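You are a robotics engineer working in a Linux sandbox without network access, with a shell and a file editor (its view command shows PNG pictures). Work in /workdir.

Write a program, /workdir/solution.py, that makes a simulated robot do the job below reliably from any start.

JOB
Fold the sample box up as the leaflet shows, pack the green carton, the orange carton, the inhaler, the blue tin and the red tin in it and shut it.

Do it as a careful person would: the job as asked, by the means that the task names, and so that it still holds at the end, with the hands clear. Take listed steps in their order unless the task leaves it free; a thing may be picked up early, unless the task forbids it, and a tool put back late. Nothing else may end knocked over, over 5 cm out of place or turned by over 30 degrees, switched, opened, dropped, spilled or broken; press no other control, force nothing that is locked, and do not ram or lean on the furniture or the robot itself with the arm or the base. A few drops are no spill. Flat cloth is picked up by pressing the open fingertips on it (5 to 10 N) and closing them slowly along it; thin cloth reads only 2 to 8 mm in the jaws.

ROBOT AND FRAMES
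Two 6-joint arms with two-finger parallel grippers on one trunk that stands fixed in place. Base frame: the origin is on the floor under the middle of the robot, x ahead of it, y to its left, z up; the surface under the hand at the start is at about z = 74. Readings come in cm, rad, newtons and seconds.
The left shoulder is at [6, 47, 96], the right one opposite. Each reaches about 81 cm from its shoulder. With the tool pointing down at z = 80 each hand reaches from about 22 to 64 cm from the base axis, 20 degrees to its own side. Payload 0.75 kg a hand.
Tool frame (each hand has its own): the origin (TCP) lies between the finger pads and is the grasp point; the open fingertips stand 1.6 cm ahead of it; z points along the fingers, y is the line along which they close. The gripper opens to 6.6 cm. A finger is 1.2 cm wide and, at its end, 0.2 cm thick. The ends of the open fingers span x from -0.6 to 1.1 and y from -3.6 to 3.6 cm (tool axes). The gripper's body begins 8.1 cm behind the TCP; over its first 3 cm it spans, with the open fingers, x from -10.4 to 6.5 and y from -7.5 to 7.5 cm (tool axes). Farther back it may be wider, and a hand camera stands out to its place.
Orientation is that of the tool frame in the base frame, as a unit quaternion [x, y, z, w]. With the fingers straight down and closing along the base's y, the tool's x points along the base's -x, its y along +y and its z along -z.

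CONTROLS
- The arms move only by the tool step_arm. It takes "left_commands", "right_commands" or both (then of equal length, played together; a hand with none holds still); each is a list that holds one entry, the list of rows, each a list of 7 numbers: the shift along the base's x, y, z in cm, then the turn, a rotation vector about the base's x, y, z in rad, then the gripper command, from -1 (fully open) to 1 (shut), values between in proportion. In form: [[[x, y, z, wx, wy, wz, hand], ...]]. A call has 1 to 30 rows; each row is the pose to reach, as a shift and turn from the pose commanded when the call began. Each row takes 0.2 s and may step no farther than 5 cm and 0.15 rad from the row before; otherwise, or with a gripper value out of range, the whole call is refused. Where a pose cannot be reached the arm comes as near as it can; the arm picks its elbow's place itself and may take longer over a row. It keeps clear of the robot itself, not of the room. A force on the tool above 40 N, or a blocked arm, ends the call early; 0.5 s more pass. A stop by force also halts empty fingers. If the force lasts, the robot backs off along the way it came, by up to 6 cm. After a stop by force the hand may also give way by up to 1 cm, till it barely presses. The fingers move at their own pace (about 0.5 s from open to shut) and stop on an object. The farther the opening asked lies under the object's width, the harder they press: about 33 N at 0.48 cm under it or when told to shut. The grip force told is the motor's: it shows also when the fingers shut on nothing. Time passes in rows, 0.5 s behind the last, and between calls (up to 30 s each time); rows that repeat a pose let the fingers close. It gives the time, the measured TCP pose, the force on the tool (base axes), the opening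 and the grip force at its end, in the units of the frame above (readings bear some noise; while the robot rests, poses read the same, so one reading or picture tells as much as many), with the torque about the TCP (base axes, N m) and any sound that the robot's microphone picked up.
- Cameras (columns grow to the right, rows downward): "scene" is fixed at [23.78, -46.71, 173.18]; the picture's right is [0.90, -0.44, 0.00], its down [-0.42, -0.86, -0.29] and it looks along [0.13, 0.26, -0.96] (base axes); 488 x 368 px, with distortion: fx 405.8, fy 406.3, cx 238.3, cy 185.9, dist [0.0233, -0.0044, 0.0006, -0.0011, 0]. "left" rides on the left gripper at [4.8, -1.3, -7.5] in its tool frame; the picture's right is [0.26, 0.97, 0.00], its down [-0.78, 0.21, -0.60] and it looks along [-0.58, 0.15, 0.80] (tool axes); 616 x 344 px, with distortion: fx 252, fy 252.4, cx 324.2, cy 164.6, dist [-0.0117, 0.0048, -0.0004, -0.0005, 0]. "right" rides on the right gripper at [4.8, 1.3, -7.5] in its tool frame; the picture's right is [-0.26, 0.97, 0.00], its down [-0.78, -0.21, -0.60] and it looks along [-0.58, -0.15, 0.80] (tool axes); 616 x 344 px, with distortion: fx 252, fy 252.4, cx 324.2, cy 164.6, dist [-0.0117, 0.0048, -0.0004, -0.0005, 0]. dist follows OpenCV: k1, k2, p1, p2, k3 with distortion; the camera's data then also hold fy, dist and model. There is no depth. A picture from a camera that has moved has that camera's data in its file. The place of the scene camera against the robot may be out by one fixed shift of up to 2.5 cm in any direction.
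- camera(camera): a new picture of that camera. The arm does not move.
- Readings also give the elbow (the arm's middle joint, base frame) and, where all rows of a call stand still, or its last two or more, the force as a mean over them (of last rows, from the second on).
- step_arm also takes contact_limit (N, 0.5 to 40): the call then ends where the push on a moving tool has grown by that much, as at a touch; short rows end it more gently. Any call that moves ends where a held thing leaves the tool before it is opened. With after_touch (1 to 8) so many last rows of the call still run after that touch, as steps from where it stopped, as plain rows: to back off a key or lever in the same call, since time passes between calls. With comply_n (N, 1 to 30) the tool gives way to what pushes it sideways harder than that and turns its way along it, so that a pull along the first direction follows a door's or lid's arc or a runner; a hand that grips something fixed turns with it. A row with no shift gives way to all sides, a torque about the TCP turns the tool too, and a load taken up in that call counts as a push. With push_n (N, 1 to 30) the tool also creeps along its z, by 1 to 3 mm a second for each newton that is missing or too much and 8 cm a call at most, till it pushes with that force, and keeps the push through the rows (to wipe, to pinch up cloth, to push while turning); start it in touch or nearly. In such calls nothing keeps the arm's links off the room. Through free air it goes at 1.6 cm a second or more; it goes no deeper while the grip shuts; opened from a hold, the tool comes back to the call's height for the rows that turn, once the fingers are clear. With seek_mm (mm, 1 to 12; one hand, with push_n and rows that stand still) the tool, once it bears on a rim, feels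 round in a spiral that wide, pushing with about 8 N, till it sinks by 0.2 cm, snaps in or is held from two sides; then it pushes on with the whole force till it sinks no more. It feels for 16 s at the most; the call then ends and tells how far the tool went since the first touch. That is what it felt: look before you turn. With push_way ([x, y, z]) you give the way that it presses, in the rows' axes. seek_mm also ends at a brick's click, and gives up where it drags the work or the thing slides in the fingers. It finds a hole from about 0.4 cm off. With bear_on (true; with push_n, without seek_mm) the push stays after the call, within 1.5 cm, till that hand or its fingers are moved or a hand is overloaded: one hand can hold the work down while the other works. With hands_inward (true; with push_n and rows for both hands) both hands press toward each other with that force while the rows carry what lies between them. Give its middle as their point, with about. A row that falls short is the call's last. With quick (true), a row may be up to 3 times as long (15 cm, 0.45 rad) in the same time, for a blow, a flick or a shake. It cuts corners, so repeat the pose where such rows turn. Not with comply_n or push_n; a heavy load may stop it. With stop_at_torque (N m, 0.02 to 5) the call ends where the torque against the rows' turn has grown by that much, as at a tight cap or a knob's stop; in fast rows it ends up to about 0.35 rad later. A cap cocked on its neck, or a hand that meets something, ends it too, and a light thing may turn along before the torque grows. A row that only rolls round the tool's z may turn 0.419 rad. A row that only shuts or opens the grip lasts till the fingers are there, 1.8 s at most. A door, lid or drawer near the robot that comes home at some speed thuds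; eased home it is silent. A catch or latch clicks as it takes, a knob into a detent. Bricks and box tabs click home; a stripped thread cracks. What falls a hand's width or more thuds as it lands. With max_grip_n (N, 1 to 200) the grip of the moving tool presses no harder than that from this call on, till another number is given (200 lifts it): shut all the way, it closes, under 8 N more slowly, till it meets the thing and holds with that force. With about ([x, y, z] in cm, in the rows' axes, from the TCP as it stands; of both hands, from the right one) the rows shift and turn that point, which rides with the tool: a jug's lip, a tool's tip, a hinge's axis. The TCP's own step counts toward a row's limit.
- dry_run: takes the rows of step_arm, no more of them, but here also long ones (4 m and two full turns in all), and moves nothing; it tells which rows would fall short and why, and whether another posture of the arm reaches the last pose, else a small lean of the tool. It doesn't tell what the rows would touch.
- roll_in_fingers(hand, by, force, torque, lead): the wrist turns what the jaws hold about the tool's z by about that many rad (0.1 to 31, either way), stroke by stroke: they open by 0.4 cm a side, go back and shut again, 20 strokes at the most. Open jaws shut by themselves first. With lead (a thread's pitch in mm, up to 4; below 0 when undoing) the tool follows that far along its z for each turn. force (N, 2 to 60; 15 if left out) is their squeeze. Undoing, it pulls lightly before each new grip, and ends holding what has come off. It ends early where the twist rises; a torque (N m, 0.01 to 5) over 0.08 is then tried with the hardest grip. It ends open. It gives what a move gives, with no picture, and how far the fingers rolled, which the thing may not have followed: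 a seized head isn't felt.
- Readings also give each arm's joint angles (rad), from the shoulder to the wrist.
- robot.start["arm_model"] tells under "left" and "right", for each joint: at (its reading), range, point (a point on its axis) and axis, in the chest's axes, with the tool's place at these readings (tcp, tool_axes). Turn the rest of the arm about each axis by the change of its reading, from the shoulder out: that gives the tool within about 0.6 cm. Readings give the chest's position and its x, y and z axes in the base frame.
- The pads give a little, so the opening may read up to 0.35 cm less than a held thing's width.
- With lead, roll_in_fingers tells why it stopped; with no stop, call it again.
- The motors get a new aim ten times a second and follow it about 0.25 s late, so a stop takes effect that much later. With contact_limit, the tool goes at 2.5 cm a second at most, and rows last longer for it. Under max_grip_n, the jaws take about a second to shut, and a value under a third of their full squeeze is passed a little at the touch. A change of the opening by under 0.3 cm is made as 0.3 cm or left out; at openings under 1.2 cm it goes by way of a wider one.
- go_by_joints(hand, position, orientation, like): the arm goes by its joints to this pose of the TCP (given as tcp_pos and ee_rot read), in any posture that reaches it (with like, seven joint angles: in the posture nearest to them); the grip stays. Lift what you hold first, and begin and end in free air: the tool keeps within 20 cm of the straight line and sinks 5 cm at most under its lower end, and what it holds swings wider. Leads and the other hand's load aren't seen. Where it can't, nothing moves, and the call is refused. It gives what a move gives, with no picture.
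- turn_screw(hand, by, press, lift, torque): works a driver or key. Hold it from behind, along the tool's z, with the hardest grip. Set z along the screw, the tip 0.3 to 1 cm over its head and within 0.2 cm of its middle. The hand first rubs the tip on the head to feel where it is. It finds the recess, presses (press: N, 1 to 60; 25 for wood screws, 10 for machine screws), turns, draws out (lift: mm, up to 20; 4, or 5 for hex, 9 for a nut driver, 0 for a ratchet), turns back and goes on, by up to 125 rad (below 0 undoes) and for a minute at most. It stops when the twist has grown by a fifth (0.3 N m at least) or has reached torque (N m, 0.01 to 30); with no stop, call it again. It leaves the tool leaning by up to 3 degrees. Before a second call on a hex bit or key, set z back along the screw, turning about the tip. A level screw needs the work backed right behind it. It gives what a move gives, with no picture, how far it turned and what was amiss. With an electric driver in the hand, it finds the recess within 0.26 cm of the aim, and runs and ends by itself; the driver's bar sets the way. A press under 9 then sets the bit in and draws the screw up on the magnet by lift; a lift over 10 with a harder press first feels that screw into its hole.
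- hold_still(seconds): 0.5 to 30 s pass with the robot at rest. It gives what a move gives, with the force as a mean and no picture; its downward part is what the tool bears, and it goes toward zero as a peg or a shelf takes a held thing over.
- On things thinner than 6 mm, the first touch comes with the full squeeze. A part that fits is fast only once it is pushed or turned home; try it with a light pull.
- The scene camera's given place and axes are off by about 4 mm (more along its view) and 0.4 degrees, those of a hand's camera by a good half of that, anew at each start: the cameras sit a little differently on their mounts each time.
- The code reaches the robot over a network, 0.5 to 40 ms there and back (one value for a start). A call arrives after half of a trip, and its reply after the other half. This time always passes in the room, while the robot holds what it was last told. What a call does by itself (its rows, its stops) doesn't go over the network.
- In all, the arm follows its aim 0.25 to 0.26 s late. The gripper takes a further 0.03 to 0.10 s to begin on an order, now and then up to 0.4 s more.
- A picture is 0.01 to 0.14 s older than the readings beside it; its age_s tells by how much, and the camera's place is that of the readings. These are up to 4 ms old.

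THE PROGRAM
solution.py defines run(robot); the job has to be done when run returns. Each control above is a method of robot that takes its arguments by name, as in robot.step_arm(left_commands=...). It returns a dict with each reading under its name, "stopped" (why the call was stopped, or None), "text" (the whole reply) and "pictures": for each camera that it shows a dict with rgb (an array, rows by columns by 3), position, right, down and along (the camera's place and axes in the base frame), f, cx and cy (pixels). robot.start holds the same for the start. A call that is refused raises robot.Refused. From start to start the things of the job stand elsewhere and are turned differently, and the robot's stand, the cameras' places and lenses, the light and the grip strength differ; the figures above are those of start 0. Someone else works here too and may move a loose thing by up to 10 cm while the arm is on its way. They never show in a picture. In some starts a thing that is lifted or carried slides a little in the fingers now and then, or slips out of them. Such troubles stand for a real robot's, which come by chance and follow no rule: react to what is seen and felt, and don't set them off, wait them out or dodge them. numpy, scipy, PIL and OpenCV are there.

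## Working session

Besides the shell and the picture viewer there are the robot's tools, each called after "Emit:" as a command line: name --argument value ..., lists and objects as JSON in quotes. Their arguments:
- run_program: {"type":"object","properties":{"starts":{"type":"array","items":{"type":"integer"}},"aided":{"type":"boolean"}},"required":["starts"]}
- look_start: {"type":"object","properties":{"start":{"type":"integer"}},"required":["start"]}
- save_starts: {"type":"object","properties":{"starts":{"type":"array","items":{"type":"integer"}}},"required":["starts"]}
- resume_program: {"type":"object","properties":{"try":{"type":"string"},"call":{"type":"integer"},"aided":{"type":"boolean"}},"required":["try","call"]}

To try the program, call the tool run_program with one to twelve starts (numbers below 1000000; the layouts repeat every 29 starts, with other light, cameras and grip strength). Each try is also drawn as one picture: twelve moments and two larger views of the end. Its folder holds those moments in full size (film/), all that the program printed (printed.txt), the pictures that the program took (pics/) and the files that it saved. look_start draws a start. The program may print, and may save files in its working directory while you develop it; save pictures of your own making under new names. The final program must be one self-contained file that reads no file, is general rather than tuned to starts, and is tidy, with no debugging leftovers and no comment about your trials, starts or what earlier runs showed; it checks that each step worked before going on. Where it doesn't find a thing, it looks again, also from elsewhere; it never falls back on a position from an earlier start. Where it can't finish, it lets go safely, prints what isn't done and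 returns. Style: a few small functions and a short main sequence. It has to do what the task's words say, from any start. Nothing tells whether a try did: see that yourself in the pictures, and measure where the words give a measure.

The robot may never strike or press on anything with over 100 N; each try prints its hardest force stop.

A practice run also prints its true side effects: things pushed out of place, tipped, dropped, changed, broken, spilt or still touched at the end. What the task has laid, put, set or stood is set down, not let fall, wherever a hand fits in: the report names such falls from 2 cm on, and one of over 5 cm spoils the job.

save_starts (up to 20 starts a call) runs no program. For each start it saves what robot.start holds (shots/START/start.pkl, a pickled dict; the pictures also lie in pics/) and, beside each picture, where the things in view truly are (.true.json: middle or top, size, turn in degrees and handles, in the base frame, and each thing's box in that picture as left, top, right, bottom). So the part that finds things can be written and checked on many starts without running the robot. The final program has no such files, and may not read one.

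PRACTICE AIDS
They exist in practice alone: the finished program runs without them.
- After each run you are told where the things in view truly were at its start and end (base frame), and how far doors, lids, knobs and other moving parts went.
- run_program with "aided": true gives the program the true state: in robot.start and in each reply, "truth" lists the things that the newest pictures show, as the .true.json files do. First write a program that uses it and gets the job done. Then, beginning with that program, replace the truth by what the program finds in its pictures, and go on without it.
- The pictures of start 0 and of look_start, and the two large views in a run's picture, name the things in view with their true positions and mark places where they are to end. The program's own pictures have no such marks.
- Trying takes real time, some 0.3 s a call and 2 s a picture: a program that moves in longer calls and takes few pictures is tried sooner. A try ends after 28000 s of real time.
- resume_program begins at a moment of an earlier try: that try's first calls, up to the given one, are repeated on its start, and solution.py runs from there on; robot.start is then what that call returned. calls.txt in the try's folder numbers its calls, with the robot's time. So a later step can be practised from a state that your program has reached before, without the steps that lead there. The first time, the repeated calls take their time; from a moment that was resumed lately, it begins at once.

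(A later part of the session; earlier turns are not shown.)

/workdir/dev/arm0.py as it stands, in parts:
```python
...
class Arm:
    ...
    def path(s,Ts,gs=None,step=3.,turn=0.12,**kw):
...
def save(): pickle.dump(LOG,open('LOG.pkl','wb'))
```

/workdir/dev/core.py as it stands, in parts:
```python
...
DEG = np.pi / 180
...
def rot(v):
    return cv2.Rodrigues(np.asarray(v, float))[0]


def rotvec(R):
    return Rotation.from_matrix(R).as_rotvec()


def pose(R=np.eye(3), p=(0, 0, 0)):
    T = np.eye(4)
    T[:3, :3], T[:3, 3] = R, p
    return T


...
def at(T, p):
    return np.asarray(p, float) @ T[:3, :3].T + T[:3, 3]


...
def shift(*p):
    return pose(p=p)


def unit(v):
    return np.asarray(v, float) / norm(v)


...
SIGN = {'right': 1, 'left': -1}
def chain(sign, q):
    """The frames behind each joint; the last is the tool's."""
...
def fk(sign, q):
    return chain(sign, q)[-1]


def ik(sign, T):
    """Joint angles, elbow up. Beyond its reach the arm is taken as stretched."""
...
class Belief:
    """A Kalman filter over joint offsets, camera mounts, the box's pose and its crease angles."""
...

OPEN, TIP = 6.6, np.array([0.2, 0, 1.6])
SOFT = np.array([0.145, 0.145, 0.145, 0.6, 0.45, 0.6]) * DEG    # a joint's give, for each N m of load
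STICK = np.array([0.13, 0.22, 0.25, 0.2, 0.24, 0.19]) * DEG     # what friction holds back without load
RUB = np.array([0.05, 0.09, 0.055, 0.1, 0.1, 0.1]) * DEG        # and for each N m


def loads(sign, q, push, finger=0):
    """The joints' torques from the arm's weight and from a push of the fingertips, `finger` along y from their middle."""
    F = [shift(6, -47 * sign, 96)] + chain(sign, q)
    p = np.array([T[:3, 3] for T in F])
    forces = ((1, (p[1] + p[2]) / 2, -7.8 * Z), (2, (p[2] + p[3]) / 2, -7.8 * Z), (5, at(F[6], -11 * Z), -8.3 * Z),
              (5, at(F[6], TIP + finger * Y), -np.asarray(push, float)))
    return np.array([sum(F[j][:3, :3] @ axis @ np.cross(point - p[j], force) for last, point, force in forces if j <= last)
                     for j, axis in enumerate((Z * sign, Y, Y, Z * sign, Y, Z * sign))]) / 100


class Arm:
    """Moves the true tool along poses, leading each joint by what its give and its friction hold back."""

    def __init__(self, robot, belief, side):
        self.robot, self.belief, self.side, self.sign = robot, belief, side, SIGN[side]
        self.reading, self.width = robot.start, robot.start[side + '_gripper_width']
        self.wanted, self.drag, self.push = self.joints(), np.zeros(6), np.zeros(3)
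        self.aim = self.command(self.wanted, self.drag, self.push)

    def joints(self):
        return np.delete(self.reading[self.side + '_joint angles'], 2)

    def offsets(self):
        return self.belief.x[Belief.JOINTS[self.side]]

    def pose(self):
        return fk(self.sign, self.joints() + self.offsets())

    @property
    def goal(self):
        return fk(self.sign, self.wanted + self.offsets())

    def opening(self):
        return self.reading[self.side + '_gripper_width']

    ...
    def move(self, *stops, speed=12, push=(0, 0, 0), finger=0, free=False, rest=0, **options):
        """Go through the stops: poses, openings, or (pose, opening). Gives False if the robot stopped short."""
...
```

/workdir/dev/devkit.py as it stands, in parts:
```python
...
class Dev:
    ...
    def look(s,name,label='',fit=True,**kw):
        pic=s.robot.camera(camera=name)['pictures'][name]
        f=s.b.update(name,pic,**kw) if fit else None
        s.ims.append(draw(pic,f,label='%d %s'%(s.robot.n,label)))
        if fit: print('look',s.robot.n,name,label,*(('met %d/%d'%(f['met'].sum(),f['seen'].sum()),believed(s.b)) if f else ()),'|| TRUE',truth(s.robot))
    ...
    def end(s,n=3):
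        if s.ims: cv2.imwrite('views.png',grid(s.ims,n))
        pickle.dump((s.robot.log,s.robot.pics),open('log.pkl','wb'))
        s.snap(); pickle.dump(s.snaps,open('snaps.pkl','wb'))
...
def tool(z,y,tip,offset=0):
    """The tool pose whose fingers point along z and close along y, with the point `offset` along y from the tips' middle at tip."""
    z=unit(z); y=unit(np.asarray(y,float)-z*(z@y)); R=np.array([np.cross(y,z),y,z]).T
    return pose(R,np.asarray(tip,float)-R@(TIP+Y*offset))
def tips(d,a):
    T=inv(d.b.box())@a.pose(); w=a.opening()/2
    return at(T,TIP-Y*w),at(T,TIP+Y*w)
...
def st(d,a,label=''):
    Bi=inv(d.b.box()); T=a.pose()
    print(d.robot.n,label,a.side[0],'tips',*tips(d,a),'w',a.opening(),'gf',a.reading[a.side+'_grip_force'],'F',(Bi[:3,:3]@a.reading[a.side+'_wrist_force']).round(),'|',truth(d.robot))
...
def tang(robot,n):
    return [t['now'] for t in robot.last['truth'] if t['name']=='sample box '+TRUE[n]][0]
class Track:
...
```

Emit:
resume_program --try "027_start5" --call 47 --aided true

```text
start 5: the program ran to its end; ended at 76 s after 14 calls; force stops 0; side effects: ws box left side is still touched; picture: runs/028_start5/film.png
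truly, at the start (base frame, cm): sample box middle [37.1, -15.0, 74.1], turned -174.0 degrees; green carton middle [53.1, 24.6, 75.8], turned -61.0 degrees; sample box inside top [37.1, -15.2, 74.3], turned -174.0 degrees; orange carton middle [47.3, 21.4, 75.8], turned -61.0 degrees; inhaler middle [41.5, 17.7, 75.8], turned -61.0 degrees; blue tin middle [33.6, 18.1, 75.8], turned -61.0 degrees; red tin middle [37.1, 11.6, 75.8], turned -61.0 degrees; sample box front wall middle [36.0, -5.5, 74.1], turned to -0.0 degrees (shut 90.0, open 0.0); sample box wall top middle [35.7, -2.7, 74.1], turned to -0.0 degrees (shut 90.0, open 0.0); sample box inner wall middle [35.4, 0.0, 74.1], turned to 0.0 degrees (shut 90.0, open 0.0); sample box right front ear middle [24.5, -6.6, 74.1], turned to -0.0 degrees (shut 90.0, open 0.0); sample box right side middle [25.5, -16.3, 74.1], turned to 0.0 degrees (shut 90.0, open 0.0); sample box left front ear middle [47.5, -4.1, 74.1], turned to -0.0 degrees (shut 90.0, open 0.0); sample box left side middle [48.6, -13.8, 74.1], turned to 0.0 degrees (shut 90.0, open 0.0); sample box back wall middle [38.2, -24.6, 74.1], turned to -0.0 degrees (shut 90.0, open 0.0); sample box right back ear middle [26.6, -25.8, 74.1], turned to 0.0 degrees (shut 90.0, open 0.0)
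truly, at the end (base frame, cm): sample box middle [35.6, -15.6, 74.2], turned -175.0 degrees; green carton middle [53.1, 24.6, 75.8], turned -61.0 degrees; sample box inside top [35.6, -15.7, 74.3], turned -175.0 degrees; orange carton middle [47.3, 21.4, 75.8], turned -61.0 degrees; inhaler middle [41.5, 17.7, 75.8], turned -61.0 degrees; blue tin middle [33.6, 18.1, 75.8], turned -61.0 degrees; red tin middle [37.1, 11.6, 75.8], turned -61.0 degrees; sample box left side middle [47.2, -14.5, 74.2], turned to 1.1 degrees (shut 90.0, open 0.0); sample box left front ear middle [46.3, -4.8, 74.2], turned to 0.3 degrees (shut 90.0, open 0.0); sample box left back ear middle [48.0, -24.1, 74.2], turned to 0.5 degrees (shut 90.0, open 0.0); sample board middle [43.6, 19.4, 74.4], turned -61.0 degrees; sample box front wall middle [34.8, -6.0, 74.2], turned to 0.4 degrees (shut 90.0, open 0.0); sample box inner wall middle [34.3, -0.5, 74.2], turned to -0.1 degrees (shut 90.0, open 0.0); sample box back wall middle [36.5, -25.2, 74.2], turned to 0.1 degrees (shut 90.0, open 0.0); sample box wall top middle [34.5, -3.2, 74.2], turned to -0.0 degrees (shut 90.0, open 0.0); sample box left lid wing middle [47.8, -33.6, 74.2], turned to 0.1 degrees (shut 90.0, open 0.0)
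truly, parts that move: sample box front wall turns from 90 (shut) to 0 (open) degrees: -0 at the start, -0 to 0.5 on the way, 0.4 at the end; sample box wall top turns from 90 (shut) to 0 (open) degrees: -0 at the start, -0 to -0 on the way, -0 at the end; sample box inner wall turns from 90 (shut) to 0 (open) degrees: 0 at the start, -0.1 to 0 on the way, -0.1 at the end; sample box right front ear turns from 90 (shut) to 0 (open) degrees: -0 at the start, -0 to -0 on the way, -0 at the end; sample box right side turns from 90 (shut) to 0 (open) degrees: 0 at the start, 0 to 0 on the way, 0 at the end; sample box left front ear turns from 90 (shut) to 0 (open) degrees: -0 at the start, -0 to 0.3 on the way, 0.3 at the end; sample box left side turns from 90 (shut) to 0 (open) degrees: 0 at the start, -0.2 to 18.1 on the way, 1.1 at the end; sample box back wall turns from 90 (shut) to 0 (open) degrees: -0 at the start, -0 to 0.1 on the way, 0.1 at the end
resumed at 47
49 -1 My 0.69 phi -0.8 r tips [14.12  0.08  0.15] [7.8  0.04 0.24] w 6.32 gf 10.9 F [ 9.  7. 15.] | box [37.1, -15.0, 74.1] 6 tilt 0 | FS=3.1 FFE=0.3 FBE=0.5
50 0 My 0.62 phi 0.7 r tips [14.17 -0.04  0.32] [ 8.4  -0.07  0.25] w 5.77 gf 11.5 F [ 9.  6. 13.] | box [36.9, -15.0, 74.1] 6 tilt 0 | front=0.5 FS=4.8 FFE=0.3 FBE=0.5
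51 1 My 0.15 phi 2.1 r tips [14.22 -0.04  0.48] [ 9.49 -0.07  0.31] w 4.73 gf 13.8 F [10.  6. 12.] | box [36.3, -15.2, 74.1] 6 tilt 0 | front=0.5 FS=5.0 FFE=0.3 FBE=0.4
52 2 My 0.53 phi 2.8 r tips [14.15 -0.11  0.56] [ 9.79 -0.14  0.34] w 4.37 gf 13.3 F [12.  7. 13.] | box [35.8, -15.4, 74.1] 6 tilt 0 | front=0.5 FS=5.2 FFE=0.3 FBE=0.5
53 3 My 0.53 phi 3.9 r tips [14.05 -0.02  0.64] [ 9.7  -0.07  0.34] w 4.36 gf 15.9 F [12.  6. 13.] | box [35.7, -15.4, 74.1] 5 tilt 0 | front=0.5 FS=6.4 FFE=0.3 FBE=0.5
54 4 My 0.57 phi 4.5 r tips [14.16 -0.01  0.68] [ 9.81 -0.07  0.34] w 4.36 gf 15.8 F [12.  7. 14.] | box [35.6, -15.4, 74.1] 5 tilt 0 | front=0.5 FS=6.8 FFE=0.3 FBE=0.5
55 5 My 0.60 phi 5.6 r tips [14.16 -0.02  0.79] [ 9.82 -0.07  0.36] w 4.36 gf 16.3 F [11.  6. 14.] | box [35.6, -15.4, 74.1] 5 tilt 0 | front=0.5 FS=7.9 FFE=0.3 FBE=0.5
56 7 My 0.59 phi 7.4 r tips [14.1  -0.02  0.95] [ 9.77 -0.07  0.38] w 4.36 gf 16.1 F [12.  8. 13.] | box [35.6, -15.4, 74.1] 5 tilt 0 | front=0.5 FS=9.7 FFE=0.3 FBE=0.5
57 9 My 0.59 phi 9.2 r tips [14.1  -0.02  1.03] [ 9.8  -0.06  0.33] w 4.36 gf 16.1 F [12.  6. 13.] | box [35.5, -15.5, 74.1] 5 tilt 0 | front=0.5 FS=11.5 FFE=0.3 FBE=0.5
58 12 My 0.57 phi 12.1 r tips [14.   -0.02  1.28] [ 9.74 -0.07  0.37] w 4.36 gf 15.8 F [10.  6. 14.] | box [35.5, -15.5, 74.1] 5 tilt 0 | front=0.5 FS=14.4 FFE=0.3 FBE=0.5
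59 16 My 0.56 phi 15.9 r tips [13.92 -0.04  1.61] [ 9.73 -0.07  0.41] w 4.36 gf 16.6 F [10.  6. 13.] | box [35.5, -15.5, 74.1] 5 tilt 0 | front=0.5 FS=18.1 FFE=0.3 FBE=0.5
60 20 My 0.11 phi 19.1 r tips [11.82  0.02  1.04] [ 9.93 -0.02  0.38] w 2.0 gf 0.1 F [ 2.  1. 13.] | box [35.6, -15.6, 74.2] 5 tilt 0 | front=0.4 FS=1.1 FFE=0.3 FBE=0.5
```

```bash
cd /workdir; cat > dev/t12.py <<'EOF'
from devkit import *
import sys
for run in sys.argv[1:]:
    S=pickle.load(open('../runs/%s/snaps.pkl'%run,'rb'))
    for n,s in sorted(S.items()):
        R=s['R']; r=R['reading']
        if n<36 or s['t']<0: continue
        q=np.delete(r['right_joint angles'],2); qc=ik(1,R['aim'])
        F=[shift(6,-47,96)]+chain(1,q); tcp=F[6][:3,3]
        f=np.array(r['right_wrist_force']); m=np.array(r['right_moment'])
        tau=np.array([F[j][:3,:3]@ax@(np.cross(tcp-F[j][:3,3],f)/100+m) for j,ax in enumerate((Z,Y,Y,Z,Y,Z))])
        g=loads(1,q,(0,0,0))
        print(n,'push',R['push'][2],'dq',((qc-q)/DEG).round(2),'pred tau',(-(qc-q)/SOFT-g).round(1),'read tau',tau.round(1),'drag',R['drag'].round(0),'want-q',((R['wanted']-q)/DEG).round(1))
EOF
cd dev; python3 t12.py 028_start5 | cut -c1-260
```

```text
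37 push 0.0 dq [ 0.15 -2.37  0.19 -0.1  -0.38 -0.03] pred tau [-1.   7.5 -4.6  0.2  0.9  0.1] read tau [ 0.4 -0.2 -3.4  0.3 -2.8 -0. ] drag [ 1. -1.  1. -1. -1.  1.] want-q [ 0.  -0.2  0.5  0.2 -0.3 -0.4]
38 push 0.0 dq [ 0.12 -2.23 -0.2   0.18 -0.12 -0.15] pred tau [-0.8  6.6 -1.9 -0.3  0.3  0.3] read tau [ 0.3 -0.  -3.8  0.1 -3.2 -0. ] drag [ 1. -1.  1.  1. -1. -1.] want-q [-0.   0.1 -0.3  0.   0.2  0.1]
39 push -15.0 dq [ 0.11  0.11 -0.32 -0.01 -0.43 -0.03] pred tau [-0.7 -9.6 -1.   0.   1.   0. ] read tau [ 0.1 -2.2  1.5  0.   2.2  0. ] drag [ 1.  1.  1.  1. -1. -1.] want-q [-0.   0.4 -0.3 -0.2 -0.2  0.2]
40 push -25.0 dq [ 0.11  0.41 -0.   -0.05 -0.16 -0.14] pred tau [ -0.7 -11.7  -3.2   0.1   0.4   0.2] read tau [-0.5 -7.7 -3.9 -0.2 -0.1  0.1] drag [ 1.  1.  1.  1. -1. -1.] want-q [-0.   0.3 -0.3 -0.1  0.4  0. ]
41 push -32.0 dq [-0.01  1.37  0.45  0.02 -0.41 -0.26] pred tau [  0.  -18.3  -6.3  -0.    1.    0.4] read tau [ 0.3 -9.6 -2.2 -0.1  2.   0.1] drag [ 1.  1.  1.  1. -1. -1.] want-q [-0.1  0.3 -0.3  0.1  0.4 -0.1]
42 push -38.0 dq [ 0.11  2.09  0.71 -0.11 -0.3  -0.03] pred tau [ -0.7 -23.2  -8.1   0.2   0.7   0. ] read tau [  0.3 -13.5  -5.9   0.5   1.2  -0. ] drag [ 1.  1.  1.  1. -1. -1.] want-q [-0.   0.1 -0.3  0.   0.7  0.2]
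43 push -36.0 dq [ 0.11  2.91  0.86 -0.18 -0.45 -0.03] pred tau [ -0.7 -28.9  -9.2   0.3   1.    0. ] read tau [ -0.4 -18.1  -8.9   0.5   0.9  -0. ] drag [ 1.  1.  1.  1. -1. -1.] want-q [-0.   0.3 -0.5  0.   0.7  0.2]
44 push -36.0 dq [ 0.11  2.67  0.77 -0.16 -0.51 -0.03] pred tau [ -0.7 -27.2  -8.6   0.3   1.2   0. ] read tau [ -0.  -16.1  -6.8   0.5   1.5  -0.1] drag [ 1.  1.  1.  1. -1. -1.] want-q [-0.   0.3 -0.5  0.   0.6  0.2]
45 push -36.0 dq [ 0.11  2.56  0.89 -0.16 -0.51 -0.03] pred tau [ -0.7 -26.5  -9.4   0.3   1.2   0. ] read tau [  0.2 -15.5  -5.8   0.5   2.1  -0. ] drag [ 1.  1.  1.  1. -1. -1.] want-q [-0.   0.1 -0.3  0.   0.6  0.2]
46 push -36.0 dq [ 0.11  2.56  0.89 -0.16 -0.51 -0.03] pred tau [ -0.7 -26.5  -9.4   0.3   1.2   0. ] read tau [  0.3 -15.2  -5.8   0.6   2.   -0.1] drag [ 1.  1.  1.  1. -1. -1.] want-q [-0.   0.1 -0.3  0.   0.6  0.2]
47 push -28.8 dq [ 0.11  2.56  0.89 -0.16 -0.51 -0.03] pred tau [ -0.7 -26.5  -9.4   0.3   1.2   0. ] read tau [  0.4 -14.8  -5.6   0.6   2.   -0. ] drag [ 1.  1.  1.  1. -1. -1.] want-q [-0.   0.1 -0.3  0.   0.6  0.2]
49 push -36.0 dq [ 0.04  0.58  0.56 -0.74 -0.36  0.46] pred tau [ -0.3 -12.8  -7.1   1.3   0.8  -0.8] read tau [ 0.5 -9.5 -6.8  0.6 -1.4  0. ] drag [ 1. -1.  1. -1. -1.  1.] want-q [-0.1  0.3 -0.7 -0.1  0.7  0.3]
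50 push -36.0 dq [ 0.13  0.6   0.61 -0.36 -0.    0.34] pred tau [ -0.9 -12.8  -7.4   0.6   0.   -0.6] read tau [ 0.3 -8.9 -6.8  0.5 -1.7  0.1] drag [ 1. -1.  1. -1. -1.  1.] want-q [-0.   0.3 -0.6  0.3  1.   0.1]
51 push -36.0 dq [ 0.26  0.63  0.66 -0.01  0.28  0.43] pred tau [ -1.8 -13.   -7.8   0.   -0.6  -0.7] read tau [-0.1 -8.6 -6.9 -0.  -2.1 -0.1] drag [ 1. -1.  1. -1. -1.  1.] want-q [ 0.1  0.3 -0.6  0.6  1.2  0.2]
52 push -36.0 dq [ 0.78  0.73  0.51 -0.34  0.31  0.49] pred tau [ -5.4 -13.5  -6.7   0.6  -0.7  -0.8] read tau [-0.3 -9.  -7.7  0.1 -2.2  0. ] drag [ 1. -1.  1. -1. -1.  1.] want-q [ 0.7  0.4 -0.8  0.2  1.2  0.3]
53 push -36.0 dq [ 0.71  0.75  0.47 -0.    0.37  0.01] pred tau [ -4.9 -13.6  -6.4  -0.   -0.8  -0. ] read tau [-0.6 -8.8 -7.5 -0.1 -2.2  0. ] drag [ 1. -1.  1. -1. -1.  1.] want-q [ 0.6  0.5 -0.8  0.5  1.2 -0.2]
54 push -36.0 dq [ 0.83  0.49  0.99 -0.33 -0.12  0.37] pred tau [ -5.7 -11.8 -10.    0.5   0.2  -0.6] read tau [-0.1 -9.6 -8.   0.  -2.3  0. ] drag [ 1. -1.  1. -1. -1.  1.] want-q [ 0.7  0.2 -0.3  0.1  0.6  0.2]
55 push -36.0 dq [ 0.77  0.54  0.96 -0.05 -0.01  0.02] pred tau [ -5.3 -12.1  -9.8   0.1  -0.   -0. ] read tau [-0.8 -9.3 -7.5 -0.2 -2.   0.1] drag [ 1. -1.  1. -1. -1.  1.] want-q [ 0.6  0.2 -0.3  0.4  0.7 -0.2]
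56 push -36.0 dq [ 0.83  0.53  1.06 -0.24 -0.1   0.31] pred tau [ -5.8 -11.9 -10.4   0.4   0.2  -0.5] read tau [-0.2 -9.1 -8.1 -0.  -2.5  0.1] drag [ 1. -1.  1. -1. -1.  1.] want-q [ 0.7  0.2 -0.3  0.1  0.5  0.1]
57 push -36.0 dq [ 0.91  0.59  0.84 -0.31  0.09  0.35] pred tau [ -6.3 -12.2  -8.9   0.5  -0.3  -0.6] read tau [-0.7 -9.1 -8.  -0.3 -2.4  0. ] drag [ 1. -1.  1. -1. -1.  1.] want-q [ 0.8  0.3 -0.5 -0.1  0.6  0.1]
58 push -36.0 dq [ 0.85  0.6   0.96 -0.13 -0.03  0.29] pred tau [ -5.9 -12.2  -9.7   0.1  -0.   -0.5] read tau [-0.3 -8.9 -7.4 -0.3 -2.   0. ] drag [ 1. -1.  1. -1. -1.  1.] want-q [ 0.7  0.3 -0.4 -0.   0.3  0.1]
59 push -36.0 dq [ 0.9   0.61  1.12 -0.21 -0.09  0.42] pred tau [ -6.2 -12.2 -10.7   0.3   0.1  -0.7] read tau [-0.4 -8.4 -7.3 -0.4 -2.1  0.1] drag [ 1. -1.  1. -1. -1.  1.] want-q [ 0.8  0.3 -0.3 -0.2  0.1  0.2]
60 push -36.0 dq [ 0.35  0.67  0.21 -0.01 -0.2   0.31] pred tau [ -2.4 -12.3  -4.4  -0.1   0.3  -0.5] read tau [-0.2 -6.7 -4.  -0.5 -0.6 -0. ] drag [ 1. -1.  1. -1. -1.  1.] want-q [ 0.2  0.3 -1.3 -0.1 -0.1  0.1]
```

```bash
cd /workdir; cat > solution.py <<'EOF'
import sys; sys.path.insert(0,'/workdir/dev')
from devkit import *
def run(robot):
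    d=Dev(robot,'027_start5'); R,L=d.R,d.L; tr=Track(d); B=tr()
    def S(phi,w,z=0.3,u=7.8):
        y=np.array([np.cos(phi*DEG),0,np.sin(phi*DEG)])
        return B@tool((y[2],0,-y[0]),-y,(u,0,z),w/2)
    d.look('left',fit=False)
    def mom(): return 'My %.2f'%(inv(B)[:3,:3]@R.reading['right_moment'])[1]+' phi %.1f'%(np.arcsin(-R.pose()[2,1])/DEG)
    R.move(S(-2,6.6,1.5),free=True); R.move(S(-2,6.6,0.3),speed=4); tr(); st(d,R,'touch'+mom())
    for n in (10,20,30):
        R.move(6.6,rest=12,push_n=n,push_way=[0,0,-1]); tr(); st(d,R,'pn%d '%n+mom()); print(R.reading['text'][-300:] if n==10 else '')
        d.robot.hold_still(seconds=1); R.reading=d.robot.last; st(d,R,'after '+mom())
    kw=dict(push_n=30,push_way=[0,0,-1],max_grip_n=15)
    R.move(*[6.6]*6,*[0]*6,(S(5,6.4,u=7.3),0),(S(20,6.4,u=6.5),0),(S(38,6.4,u=5.8),0),speed=5,**kw); tr(); st(d,R,'stroke '+mom())
    d.look('left',fit=False)
    d.end()
EOF
```

```text
(no output)
```

Emit:
resume_program --try "026_start5" --call 35 --aided true

```text
start 5: the program ran to its end; ended at 81 s after 11 calls; force stops 0; side effects: none; picture: runs/029_start5/film.png
truly, at the start (base frame, cm): sample box middle [37.1, -15.0, 74.1], turned -174.0 degrees; green carton middle [53.1, 24.6, 75.8], turned -61.0 degrees; sample box inside top [37.1, -15.2, 74.3], turned -174.0 degrees; orange carton middle [47.3, 21.4, 75.8], turned -61.0 degrees; inhaler middle [41.5, 17.7, 75.8], turned -61.0 degrees; blue tin middle [33.6, 18.1, 75.8], turned -61.0 degrees; red tin middle [37.1, 11.6, 75.8], turned -61.0 degrees; sample box front wall middle [36.0, -5.5, 74.1], turned to -0.0 degrees (shut 90.0, open 0.0); sample box wall top middle [35.7, -2.7, 74.1], turned to -0.0 degrees (shut 90.0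, open 0.0); sample box inner wall middle [35.4, 0.0, 74.1], turned to 0.0 degrees (shut 90.0, open 0.0); sample box right front ear middle [24.5, -6.6, 74.1], turned to -0.0 degrees (shut 90.0, open 0.0); sample box right side middle [25.5, -16.3, 74.1], turned to 0.0 degrees (shut 90.0, open 0.0); sample box left front ear middle [47.5, -4.1, 74.1], turned to -0.0 degrees (shut 90.0, open 0.0); sample box left side middle [48.6, -13.8, 74.1], turned to 0.0 degrees (shut 90.0, open 0.0); sample box back wall middle [38.2, -24.6, 74.1], turned to -0.0 degrees (shut 90.0, open 0.0); sample box right back ear middle [26.6, -25.8, 74.1], turned to 0.0 degrees (shut 90.0, open 0.0)
truly, at the end (base frame, cm): sample box middle [37.3, -14.8, 74.1], turned -174.0 degrees; green carton middle [53.1, 24.6, 75.8], turned -61.0 degrees; sample box inside top [37.3, -15.0, 74.3], turned -174.0 degrees; orange carton middle [47.3, 21.4, 75.8], turned -61.0 degrees; inhaler middle [41.5, 17.7, 75.8], turned -61.0 degrees; blue tin middle [33.6, 18.1, 75.8], turned -61.0 degrees; red tin middle [37.1, 11.6, 75.8], turned -61.0 degrees; sample box left side middle [48.8, -13.6, 74.2], turned to 0.9 degrees (shut 90.0, open 0.0); sample box left front ear middle [47.8, -3.9, 74.2], turned to 0.1 degrees (shut 90.0, open 0.0); sample box left back ear middle [49.8, -23.1, 74.2], turned to 0.2 degrees (shut 90.0, open 0.0); sample box front wall middle [36.2, -5.2, 74.2], turned to 0.1 degrees (shut 90.0, open 0.0); sample box back wall middle [38.3, -24.4, 74.2], turned to 0.0 degrees (shut 90.0, open 0.0); sample box inner wall middle [35.7, 0.3, 74.2], turned to -0.0 degrees (shut 90.0, open 0.0); sample board middle [43.6, 19.4, 74.4], turned -61.0 degrees; sample box wall top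 middle [35.9, -2.5, 74.2], turned to -0.0 degrees (shut 90.0, open 0.0); sample box right side middle [25.7, -16.0, 74.2], turned to 0.1 degrees (shut 90.0, open 0.0)
truly, parts that move: sample box front wall turns from 90 (shut) to 0 (open) degrees: -0 at the start, -0 to 0.1 on the way, 0.1 at the end; sample box wall top turns from 90 (shut) to 0 (open) degrees: -0 at the start, -0 to -0 on the way, -0 at the end; sample box inner wall turns from 90 (shut) to 0 (open) degrees: 0 at the start, 0 to 0 on the way, -0 at the end; sample box right front ear turns from 90 (shut) to 0 (open) degrees: -0 at the start, -0 to -0 on the way, -0 at the end; sample box right side turns from 90 (shut) to 0 (open) degrees: 0 at the start, 0 to 0.1 on the way, 0.1 at the end; sample box left front ear turns from 90 (shut) to 0 (open) degrees: -0 at the start, -0 to 0.1 on the way, 0.1 at the end; sample box left side turns from 90 (shut) to 0 (open) degrees: 0 at the start, 0 to 0.9 on the way, 0.9 at the end; sample box back wall turns from 90 (shut) to 0 (open) degrees: -0 at the start, -0 to 0.1 on the way, 0 at the end
resumed at 35
38 touchMy 0.28 phi -2.0 r tips [14.42 -0.04  0.16] [ 7.82 -0.04  0.39] w 6.6 gf 0.0 F [1. 1. 2.] | box [37.1, -15.0, 74.1] 6 tilt 0 | 
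39 pn10 My 0.38 phi -1.9 r tips [14.42 -0.02 -0.  ] [ 7.82 -0.06  0.22] w 6.6 gf 0.0 F [-5. -4. 11.] | box [37.1, -15.0, 74.1] 6 tilt 0 | 
6.6
right_grip_force: 0.0
right_joint angles: [0.653, 0.948, 0.0, 1.068, 0.035, 1.199, -1.059]
right_elbow: [28.1, -30.12, 108.7]
right joints allow a turn about the tool's z of: [4.014, -1.92]
chest position: [-0.03, 0.01, 96.0]
chest axes: [[1.0, 0.0, 0.0002], [0.0, 1.0, 0.0], [-0.0002, 0.0, 1.0]]
40 after My 0.39 phi -1.9 r tips [14.42 -0.02 -0.  ] [ 7.82 -0.06  0.22] w 6.6 gf 0.1 F [-5. -4. 11.] | box [37.1, -15.0, 74.1] 6 tilt 0 | 
41 pn20 My 0.93 phi -1.7 r tips [14.42  0.06  0.06] [ 7.82 -0.01  0.26] w 6.6 gf 0.5 F [-8. -5. 21.] | box [37.2, -15.0, 74.1] 6 tilt 0 | 

42 after My 0.87 phi -1.7 r tips [14.42  0.06  0.06] [ 7.82 -0.01  0.26] w 6.6 gf 0.0 F [-8. -5. 20.] | box [37.2, -15.0, 74.1] 6 tilt 0 | 
43 pn30 My 1.30 phi -1.3 r tips [14.48  0.1   0.11] [ 7.89 -0.01  0.25] w 6.6 gf 0.8 F [-16. -11.  33.] | box [37.3, -14.9, 74.1] 7 tilt 0 | 

44 after My 1.27 phi -1.3 r tips [14.48  0.1   0.11] [ 7.89 -0.01  0.25] w 6.6 gf 0.1 F [-14. -11.  33.] | box [37.3, -14.9, 74.1] 7 tilt 0 | 
45 stroke My 0.16 phi 38.4 r tips [8.54 0.07 1.07] [7.95 0.07 0.6 ] w 0.75 gf 0.1 F [ 3.  2. -1.] | box [37.3, -14.8, 74.1] 6 tilt 0 | FS=0.9
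```

```bash
cd /workdir; cat > solution.py <<'EOF'
import sys; sys.path.insert(0,'/workdir/dev')
from devkit import *
def run(robot):
    d=Dev(robot,'027_start5'); R,L=d.R,d.L; tr=Track(d); B=tr()
    R.move(B@tool(-Z,-X,(5,0,3.5)),free=True)
    out=[]; c=np.zeros(3)
    def step(v):
        nonlocal c
        r=d.robot.step_arm(right_commands=[[[*v,0,0,0,-1]]]); R.reading=r; c=c+v
        out.append(np.r_[c,at(inv(B)@R.pose(),TIP),r['right_wrist_force'],r['right_moment'],R.joints()])
    step(Z*0)
    for k in range(5): step(Z*0.4)
    for k in range(24):
        step(-Z*0.4)
        if norm(out[-1][6:9])>33: break
    for k in range(15): step(Z*0.4)
    for k in range(5): step(-Z*0.4)
    h=unit([42-6,-15+47,0])
    for s,n in ((1,6),(-1,10),(1,4)):
        for k in range(n): step(h*0.3*s)
    np.save('out.npy',np.array(out))
    d.end()
EOF
```

```text
(no output)
```

Emit:
resume_program --try "026_start5" --call 35 --aided true

```text
start 5: the program ran to its end; ended at 105 s after 68 calls; force stops 0; side effects: none; picture: runs/030_start5/film.png
truly, at the start (base frame, cm): sample box middle [37.1, -15.0, 74.1], turned -174.0 degrees; green carton middle [53.1, 24.6, 75.8], turned -61.0 degrees; sample box inside top [37.1, -15.2, 74.3], turned -174.0 degrees; orange carton middle [47.3, 21.4, 75.8], turned -61.0 degrees; inhaler middle [41.5, 17.7, 75.8], turned -61.0 degrees; blue tin middle [33.6, 18.1, 75.8], turned -61.0 degrees; red tin middle [37.1, 11.6, 75.8], turned -61.0 degrees; sample box front wall middle [36.0, -5.5, 74.1], turned to -0.0 degrees (shut 90.0, open 0.0); sample box wall top middle [35.7, -2.7, 74.1], turned to -0.0 degrees (shut 90.0, open 0.0); sample box inner wall middle [35.4, 0.0, 74.1], turned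 to 0.0 degrees (shut 90.0, open 0.0); sample box right front ear middle [24.5, -6.6, 74.1], turned to -0.0 degrees (shut 90.0, open 0.0); sample box right side middle [25.5, -16.3, 74.1], turned to 0.0 degrees (shut 90.0, open 0.0); sample box left front ear middle [47.5, -4.1, 74.1], turned to -0.0 degrees (shut 90.0, open 0.0); sample box left side middle [48.6, -13.8, 74.1], turned to 0.0 degrees (shut 90.0, open 0.0); sample box back wall middle [38.2, -24.6, 74.1], turned to -0.0 degrees (shut 90.0, open 0.0); sample box right back ear middle [26.6, -25.8, 74.1], turned to 0.0 degrees (shut 90.0, open 0.0)
truly, at the end (base frame, cm): sample box middle [37.1, -15.0, 74.1], turned -174.0 degrees; green carton middle [53.1, 24.6, 75.8], turned -61.0 degrees; sample box inside top [37.1, -15.2, 74.3], turned -174.0 degrees; orange carton middle [47.3, 21.4, 75.8], turned -61.0 degrees; inhaler middle [41.5, 17.7, 75.8], turned -61.0 degrees; blue tin middle [33.6, 18.1, 75.8], turned -61.0 degrees; red tin middle [37.1, 11.6, 75.8], turned -61.0 degrees; sample box left side middle [48.6, -13.7, 74.2], turned to 0.1 degrees (shut 90.0, open 0.0); sample box front wall middle [36.0, -5.5, 74.2], turned to 0.0 degrees (shut 90.0, open 0.0); sample box back wall middle [38.2, -24.6, 74.1], turned to 0.0 degrees (shut 90.0, open 0.0); sample box left front ear middle [47.5, -4.0, 74.2], turned to 0.1 degrees (shut 90.0, open 0.0); sample box left back ear middle [49.7, -23.2, 74.2], turned to 0.1 degrees (shut 90.0, open 0.0); sample board middle [43.6, 19.4, 74.4], turned -61.0 degrees; sample box inner wall middle [35.4, 0.0, 74.2], turned to -0.0 degrees (shut 90.0, open 0.0); sample box wall top middle [35.7, -2.7, 74.2], turned to -0.0 degrees (shut 90.0, open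 0.0); sample box right side middle [25.5, -16.3, 74.2], turned to 0.0 degrees (shut 90.0, open 0.0)
truly, parts that move: sample box front wall turns from 90 (shut) to 0 (open) degrees: -0 at the start, -0 to -0 on the way, 0 at the end; sample box wall top turns from 90 (shut) to 0 (open) degrees: -0 at the start, -0 to -0 on the way, -0 at the end; sample box inner wall turns from 90 (shut) to 0 (open) degrees: 0 at the start, 0 to 0 on the way, -0 at the end; sample box right front ear turns from 90 (shut) to 0 (open) degrees: -0 at the start, -0 to -0 on the way, -0 at the end; sample box right side turns from 90 (shut) to 0 (open) degrees: 0 at the start, 0 to 0 on the way, 0 at the end; sample box left front ear turns from 90 (shut) to 0 (open) degrees: -0 at the start, -0 to 0.1 on the way, 0.1 at the end; sample box left side turns from 90 (shut) to 0 (open) degrees: 0 at the start, -0.1 to 0.1 on the way, 0.1 at the end; sample box back wall turns from 90 (shut) to 0 (open) degrees: -0 at the start, -0 to 0.1 on the way, 0 at the end
resumed at 35
```

```bash
cd /workdir/dev; cat > t13.py <<'EOF'
from devkit import *
o=np.load('../runs/030_start5/out.npy'); T0=fk(1,o[0,12:18])
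for r in o:
    q=r[12:18]; T=T0.copy(); T[:3,3]+=r[:3]; qc=ik(1,T)
    F=[shift(6,-47,96)]+chain(1,q); tcp=F[6][:3,3]
    tau=np.array([F[j][:3,:3]@ax@(np.cross(tcp-F[j][:3,3],r[6:9])/100+r[9:12]) for j,ax in enumerate((Z,Y,Y,Z,Y,Z))])
    print('c %.1f %.1f'%(r[0],r[2]),'tip',r[[3,5]],'F',r[6:9].round(),'dq',((qc-q)/DEG)[[1,2,4]],'tau',tau[[1,2,4]].round(1))
EOF
python3 t13.py
```

```text
c 0.0 0.0 tip [5.29 3.6 ] F [ 9.  8. -3.] dq [-0. -0.  0.] tau [-0.2 -3.4 -2.3]
c 0.0 0.4 tip [5.37 3.85] F [ 8.  7. -6.] dq [-0.13 -0.09  0.51] tau [ 0.8 -2.7 -2.5]
c 0.0 0.8 tip [5.23 4.17] F [ 8.  6. -4.] dq [-0.14 -0.25  0.5 ] tau [ 0.2 -2.8 -2.3]
c 0.0 1.2 tip [5.19 4.51] F [ 6.  5. -5.] dq [-0.15 -0.36  0.56] tau [ 1.1 -1.7 -1.9]
c 0.0 1.6 tip [5.18 5.06] F [ 5.  4. -5.] dq [ 0.08 -0.48  0.57] tau [ 1.  -1.5 -1.6]
c 0.0 2.0 tip [5.06 5.3 ] F [ 2.  2. -6.] dq [-0.02 -0.62  0.47] tau [ 2.1  0.2 -0.9]
c 0.0 1.6 tip [5.15 5.4 ] F [ 7.  6. -3.] dq [ 0.49 -0.48  0.17] tau [ 0.4 -2.2 -1.7]
c 0.0 1.2 tip [5.25 5.4 ] F [ 6.  7. -2.] dq [ 0.89 -0.36  0.05] tau [-0.3 -2.5 -1.6]
c 0.0 0.8 tip [5.35 5.35] F [5. 4. 0.] dq [ 1.29 -0.36  0.05] tau [-0.8 -1.9 -0.9]
c 0.0 0.4 tip [5.38 5.17] F [3. 3. 2.] dq [ 1.7  -0.66  0.34] tau [-1.3 -1.6 -0.5]
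c 0.0 0.0 tip [5.48 5.07] F [1. 0. 3.] dq [ 2.01 -0.57  0.23] tau [-1.6 -1.   0. ]
c 0.0 -0.4 tip [5.46 4.68] F [0. 1. 3.] dq [ 2.03 -0.61  0.18] tau [-1.5 -0.9  0.1]
c 0.0 -0.8 tip [5.53 4.24] F [1. 1. 3.] dq [ 1.94 -0.54  0.32] tau [-1.6 -1.   0.1]
c 0.0 -1.2 tip [5.44 3.91] F [1. 1. 3.] dq [ 2.2  -0.88  0.4 ] tau [-1.5 -1.1 -0. ]
c 0.0 -1.6 tip [5.43 3.47] F [1. 1. 3.] dq [ 2.13 -0.83  0.31] tau [-1.6 -1.1 -0. ]
c 0.0 -2.0 tip [5.46 3.08] F [2. 1. 3.] dq [ 2.17 -0.91  0.46] tau [-1.5 -1.1 -0. ]
c 0.0 -2.4 tip [5.44 2.59] F [1. 1. 4.] dq [ 2.05 -0.88  0.44] tau [-1.9 -1.3 -0. ]
c 0.0 -2.8 tip [5.44 2.27] F [2. 2. 4.] dq [ 2.16 -0.92  0.37] tau [-1.9 -1.6 -0.2]
c 0.0 -3.2 tip [5.48 2.03] F [1. 1. 3.] dq [ 2.34 -0.92  0.3 ] tau [-1.4 -1.  -0. ]
c 0.0 -3.6 tip [5.48 1.49] F [1. 0. 4.] dq [ 2.23 -1.04  0.58] tau [-1.6 -0.9  0.1]
c 0.0 -4.0 tip [5.42 1.1 ] F [1. 1. 4.] dq [ 2.3  -1.17  0.53] tau [-1.8 -1.1  0. ]
c 0.0 -4.4 tip [5.4  0.66] F [2. 1. 2.] dq [ 2.26 -1.19  0.54] tau [-1.3 -1.1 -0.2]
c 0.0 -4.8 tip [5.39 0.41] F [-2. -3.  6.] dq [ 2.46 -1.23  0.32] tau [-2.1  0.1  1.1]
c 0.0 -5.2 tip [5.42 0.41] F [-3. -4. 14.] dq [ 2.94 -1.28 -0.  ] tau [-5.1 -0.8  1.7]
c 0.0 -5.6 tip [5.44 0.41] F [-8. -6. 21.] dq [ 3.44 -1.34 -0.38] tau [-7.2 -0.3  2.9]
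c 0.0 -6.0 tip [5.48 0.41] F [-10. -10.  27.] dq [ 3.93 -1.4  -0.69] tau [-9.3 -0.1  4. ]
c 0.0 -6.4 tip [5.56 0.42] F [-12. -10.  32.] dq [ 4.43 -1.48 -0.83] tau [-11.5  -0.6   4.5]
c 0.0 -6.0 tip [5.56 0.42] F [-10. -10.  28.] dq [ 3.93 -1.4  -0.41] tau [-10.   -0.6   3.7]
c 0.0 -5.6 tip [5.63 0.47] F [-8. -8. 21.] dq [ 3.44 -1.22  0.02] tau [-7.6 -0.4  2.7]
c 0.0 -5.2 tip [5.63 0.47] F [-5. -5. 15.] dq [ 2.94 -1.16  0.45] tau [-5.5 -0.6  1.7]
c 0.0 -4.8 tip [5.61 0.47] F [-2. -1.  9.] dq [ 2.46 -1.12  0.84] tau [-3.7 -1.   0.5]
c 0.0 -4.4 tip [5.58 0.46] F [1. 0. 3.] dq [ 1.98 -1.08  1.17] tau [-1.7 -1.2 -0.4]
c 0.0 -4.0 tip [5.33 0.46] F [ 2.  2. -1.] dq [ 1.5  -1.05  0.82] tau [-0.2 -1.  -0.8]
c 0.0 -3.6 tip [5.21 0.45] F [ 3.  3. -3.] dq [ 1.03 -1.04  0.87] tau [ 0.5 -1.1 -1.1]
c 0.0 -3.2 tip [5.08 0.45] F [ 3.  4. -5.] dq [ 0.56 -1.03  0.93] tau [ 1.3 -0.8 -1.2]
c 0.0 -2.8 tip [4.94 0.6 ] F [ 3.  4. -6.] dq [ 0.27 -1.04  0.77] tau [ 1.8 -0.6 -1.3]
c 0.0 -2.4 tip [4.92 0.94] F [ 4.  3. -6.] dq [ 0.22 -1.06  0.78] tau [ 1.8 -0.5 -1.2]
c 0.0 -2.0 tip [4.92 1.29] F [ 4.  3. -6.] dq [ 0.17 -1.08  0.86] tau [ 1.9 -0.5 -1.3]
c 0.0 -1.6 tip [4.88 1.83] F [ 3.  2. -6.] dq [ 0.35 -1.12  0.6 ] tau [ 2.2 -0.1 -1.1]
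c 0.0 -1.2 tip [4.9  2.17] F [ 3.  4. -6.] dq [ 0.31 -1.17  0.8 ] tau [ 2.  -0.4 -1.2]
c 0.0 -0.8 tip [4.82 2.41] F [ 2.  2. -6.] dq [ 0.16 -1.23  0.78] tau [ 2.1  0.3 -0.8]
c 0.0 -0.4 tip [4.84 2.9 ] F [ 2.  1. -6.] dq [ 0.31 -1.3   0.81] tau [ 2.   0.3 -0.7]
c 0.0 -0.8 tip [4.84 2.9 ] F [ 3.  2. -3.] dq [ 0.74 -1.23  0.32] tau [ 0.9 -0.4 -0.5]
c 0.0 -1.2 tip [5.03 2.95] F [-1. -0. -1.] dq [ 1.17 -1.05  0.23] tau [0.8 0.7 0.4]
c 0.0 -1.6 tip [5.15 2.95] F [-3. -4.  0.] dq [ 1.61 -1.    0.14] tau [0.9 1.9 1.2]
c 0.0 -2.0 tip [5.28 2.81] F [-4. -4.  2.] dq [ 1.88 -0.97  0.23] tau [0.1 1.8 1.4]
c 0.0 -2.4 tip [5.41 2.57] F [-2. -2.  3.] dq [ 2.05 -0.94  0.44] tau [-0.6  0.5  0.8]
c 0.2 -2.4 tip [5.47 2.22] F [-8. -7.  2.] dq [ 1.91 -1.47  0.88] tau [0.5 2.9 1.8]
c 0.4 -2.4 tip [5.73 2.23] F [-7. -7.  2.] dq [ 1.89 -1.43  0.86] tau [0.8 3.  1.7]
c 0.7 -2.4 tip [6.01 2.31] F [-8. -7.  2.] dq [ 1.94 -1.35  0.74] tau [0.6 3.2 2. ]
c 0.9 -2.4 tip [6.21 2.29] F [-7. -7.  1.] dq [ 1.93 -1.4   0.85] tau [1.1 3.  1.7]
c 1.1 -2.4 tip [6.41 2.27] F [-7. -8.  2.] dq [ 2.05 -1.7   1.08] tau [0.8 3.2 1.9]
c 1.3 -2.4 tip [6.58 2.3 ] F [-9. -6.  2.] dq [ 2.17 -1.89  1.04] tau [0.8 3.1 1.9]
c 1.1 -2.4 tip [6.58 2.3 ] F [2. 3. 1.] dq [ 1.65 -0.84  0.51] tau [-1.3 -1.6 -0.7]
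c 0.9 -2.4 tip [6.24 1.91] F [ 5.  6. -0.] dq [ 1.13 -0.66  0.39] tau [-1.1 -2.5 -1.3]
c 0.7 -2.4 tip [5.87 1.51] F [ 8.  7. -4.] dq [ 0.62 -0.55  0.28] tau [ 0.1 -2.7 -1.8]
c 0.4 -2.4 tip [5.52 1.18] F [10.  9. -5.] dq [ 0.23 -0.52  0.23] tau [ 0.2 -3.3 -2.3]
c 0.2 -2.4 tip [5.29 1.14] F [ 9.  8. -5.] dq [ 0.25 -0.66  0.36] tau [ 0.2 -3.1 -2.2]
c -0.0 -2.4 tip [5.07 1.16] F [ 9.  8. -5.] dq [ 0.22 -0.54  0.27] tau [ 0.3 -3.1 -2.2]
c -0.2 -2.4 tip [4.9  1.26] F [10.  8. -5.] dq [ 0.25 -0.37  0.18] tau [ 0.3 -3.2 -2.3]
c -0.4 -2.4 tip [4.67 1.21] F [ 9.  8. -4.] dq [ 0.17 -0.32  0.21] tau [-0.3 -3.4 -2.2]
c -0.7 -2.4 tip [4.31 1.24] F [ 9.  8. -5.] dq [ 0.38 -0.69  0.31] tau [ 0.3 -3.1 -2.2]
c -0.9 -2.4 tip [4.1  1.34] F [10.  7. -4.] dq [ 0.43 -0.55  0.12] tau [-0.2 -3.3 -2.1]
c -0.7 -2.4 tip [4.22 1.43] F [-2. -1. -3.] dq [ 0.9  -1.26  0.6 ] tau [1.8 1.5 0.3]
c -0.4 -2.4 tip [4.58 1.8 ] F [-4. -4. -1.] dq [ 1.37 -1.35  0.67] tau [1.3 2.2 0.9]
c -0.2 -2.4 tip [4.95 2.19] F [-6. -6.  1.] dq [ 1.85 -1.4   0.7 ] tau [0.7 2.7 1.5]
c 0.0 -2.4 tip [5.26 2.39] F [-8. -6.  2.] dq [ 2.05 -1.34  0.78] tau [0.8 3.  1.7]
```

```bash
cd /workdir; python3 - <<'EOF'
s=open('dev/core.py').read()
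i=s.index("OPEN, TIP = 6.6")
s=s[:i]+'''OPEN, TIP = 6.6, np.array([0.2, 0, 1.6])
SAG = np.array([0.145, 0.145, 0.145, 0.6, 0.45, 0.6]) * DEG     # a joint's give, for each N m of the arm's weight
SOFT = np.array([0.19, 0.19, 0.19, 0.6, 0.5, 0.6]) * DEG        # and for each N m of a push
STICK = np.array([0.13, 0.22, 0.25, 0.2, 0.24, 0.19]) * DEG     # what friction holds back without load
RUB = np.array([0.05, 0.09, 0.055, 0.1, 0.1, 0.1]) * DEG        # and for each N m


def loads(sign, q, push, finger):
    """The joints' torques from the arm's weight, and from a push of the fingertip that lies `finger` along y."""
    F = [shift(6, -47 * sign, 96)] + chain(sign, q)
    p = np.array([T[:3, 3] for T in F])
    axes = np.array([T[:3, :3] @ axis for T, axis in zip(F, (Z * sign, Y, Y, Z * sign, Y, Z * sign))])

    def torques(last, point, force):
        return (axes * np.cross(point - p[:6], force)).sum(1) * (np.arange(6) <= last) / 100
    weight = torques(1, p[1:3].mean(0), -7.8 * Z) + torques(2, p[2:4].mean(0), -7.8 * Z) + torques(5, at(F[6], -11 * Z), -8.3 * Z)
    return weight, torques(5, at(F[6], TIP + finger * Y), -push)


class Arm:
    """Moves the true tool along poses, leading each joint by what its give and its friction hold back."""

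    def __init__(self, robot, belief, side):
        self.robot, self.belief, self.side, self.sign = robot, belief, side, SIGN[side]
        self.reading, self.width = robot.start, robot.start[side + '_gripper_width']
        self.wanted, self.drag, self.push = self.joints(), np.zeros(6), np.zeros(3)
        self.aim = fk(self.sign, self.wanted - SAG * loads(self.sign, self.wanted, self.push, 0)[0])

    def joints(self):
        return np.delete(self.reading[self.side + '_joint angles'], 2)

    def offsets(self):
        return self.belief.x[Belief.JOINTS[self.side]]

    def pose(self):
        return fk(self.sign, self.joints() + self.offsets())

    @property
    def goal(self):
        return fk(self.sign, self.wanted + self.offsets())

    def opening(self):
        return self.reading[self.side + '_gripper_width']

    def move(self, *stops, speed=12, push=(0, 0, 0), finger=0, free=False, rest=0, **options):
        """Go through the stops: poses, openings, or (pose, opening). Gives False if the robot stopped short."""
        rows, A, w0, drag, pushed, push = [], self.goal, self.width, self.drag, self.push, np.array(push, float)
        q0 = self.joints() if free else self.wanted
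        for stop in stops:
            B, w1 = stop if isinstance(stop, tuple) else (A, stop) if np.isscalar(stop) else (stop, w0)
            d, r = B[:3, 3] - A[:3, 3], rotvec(B[:3, :3] @ A[:3, :3].T)
            count = int(np.ceil(max(norm(d) / (0.2 * speed), norm(r) / min(0.1, 0.02 * speed), norm(push - pushed) / 10, 1)))
            for f in np.arange(1, count + 1) / count:
                q = ik(self.sign, pose(rot(r * f) @ A[:3, :3], A[:3, 3] + d * f)) - self.offsets()
                weight, load = loads(self.sign, q, pushed + (push - pushed) * f, finger)
                lead = -SOFT * load if push.any() else q - q0
                drag, q0 = np.clip(drag + lead / (0.1 * DEG), -1, 1), q
                aim = fk(self.sign, q - SAG * weight - SOFT * load + drag * (STICK + RUB * np.abs(weight)))
                rows.append((aim, w0 + (w1 - w0) * f, q, drag))
            A, w0, pushed = B, w1, push
        rows += rows[-1:] * rest
        for i in range(0, len(rows), 30):
            part = rows[i:i + 30]
            commands = [[*(T[:3, 3] - self.aim[:3, 3]), *rotvec(T[:3, :3] @ self.aim[:3, :3].T),
                         float(np.clip(1 - 2 * w / OPEN, -1, 1))] for T, w, _, _ in part]
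            self.reading = self.robot.step_arm(**{self.side + '_commands': [commands]}, **options)
            (self.aim, self.width, self.wanted, self.drag), self.push = part[-1], push
            if self.reading['stopped']:
                self.wanted, self.push = self.joints(), np.zeros(3)
                self.aim = fk(self.sign, self.wanted)
                return False
        if free:
            read, meant = fk(self.sign, self.joints()), fk(self.sign, self.wanted)
            self.aim = pose(self.aim[:3, :3] @ rot(0.5 * rotvec(meant[:3, :3].T @ read[:3, :3])),
                            self.aim[:3, 3] + 0.5 * np.clip(read[:3, 3] - meant[:3, 3], -0.6, 0.6))
        return True

    def settle(self, tolerance=0.12):
        """In free air: correct till the tool is where it is meant to be."""
        for _ in range(4):
            if norm(self.pose()[:3, 3] - self.goal[:3, 3]) < tolerance:
                break
            self.move(self.goal, free=True)
'''
open('dev/core.py','w').write(s)
EOF
cat > solution.py <<'EOF'
import sys; sys.path.insert(0,'/workdir/dev')
from devkit import *
def run(robot):
    d=Dev(robot,'027_start5'); R,L=d.R,d.L; tr=Track(d); B=tr()
    def S(phi,w,z=0.3,u=7.8):
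        y=np.array([np.cos(phi*DEG),0,np.sin(phi*DEG)])
        return B@tool((y[2],0,-y[0]),-y,(u,0,z),w/2)
    d.look('left',fit=False)
    def mom(): return ' My %.2f'%(inv(B)[:3,:3]@R.reading['right_moment'])[1]+' phi %.1f'%(np.arcsin(-R.pose()[2,1])/DEG)
    for k in range(3):
        B=tr(); th=tang(d.robot,'far side')
        R.move((S(-2,6.6,3),6.6),free=True); R.move(S(-2,6.6,1.3),free=True); R.move(S(-2,6.6,0.3),speed=4); tr(); st(d,R,'touch'+mom())
        P=-26*Z
        R.move(S(-2,6.6,0.3),push=P,finger=3.3); tr(); st(d,R,'push'+mom())
        R.move(0,max_grip_n=15,rest=1,push=P,finger=3.3); tr(); st(d,R,'shut'+mom())
        B=tr(); u=tips(d,R)[1][0]
        for i,phi in enumerate((5,20,38)):
            w=R.opening()
            ok=R.move((S(phi,w,u=u-0.4*(i+1)),0),speed=6,push=P,finger=w/2); B0=B; tr(); st(d,R,str(phi)+mom())
        w=R.opening()
        if w<2: break
        R.move((S(38,w,u=u-1.2),w+0.5),max_grip_n=200); R.move((S(10,6.6,2,u=u-1.5),6.6)); tr(); st(d,R,'open')
    d.look('left',fit=False)
    d.end()
EOF
```

```text
(no output)
```

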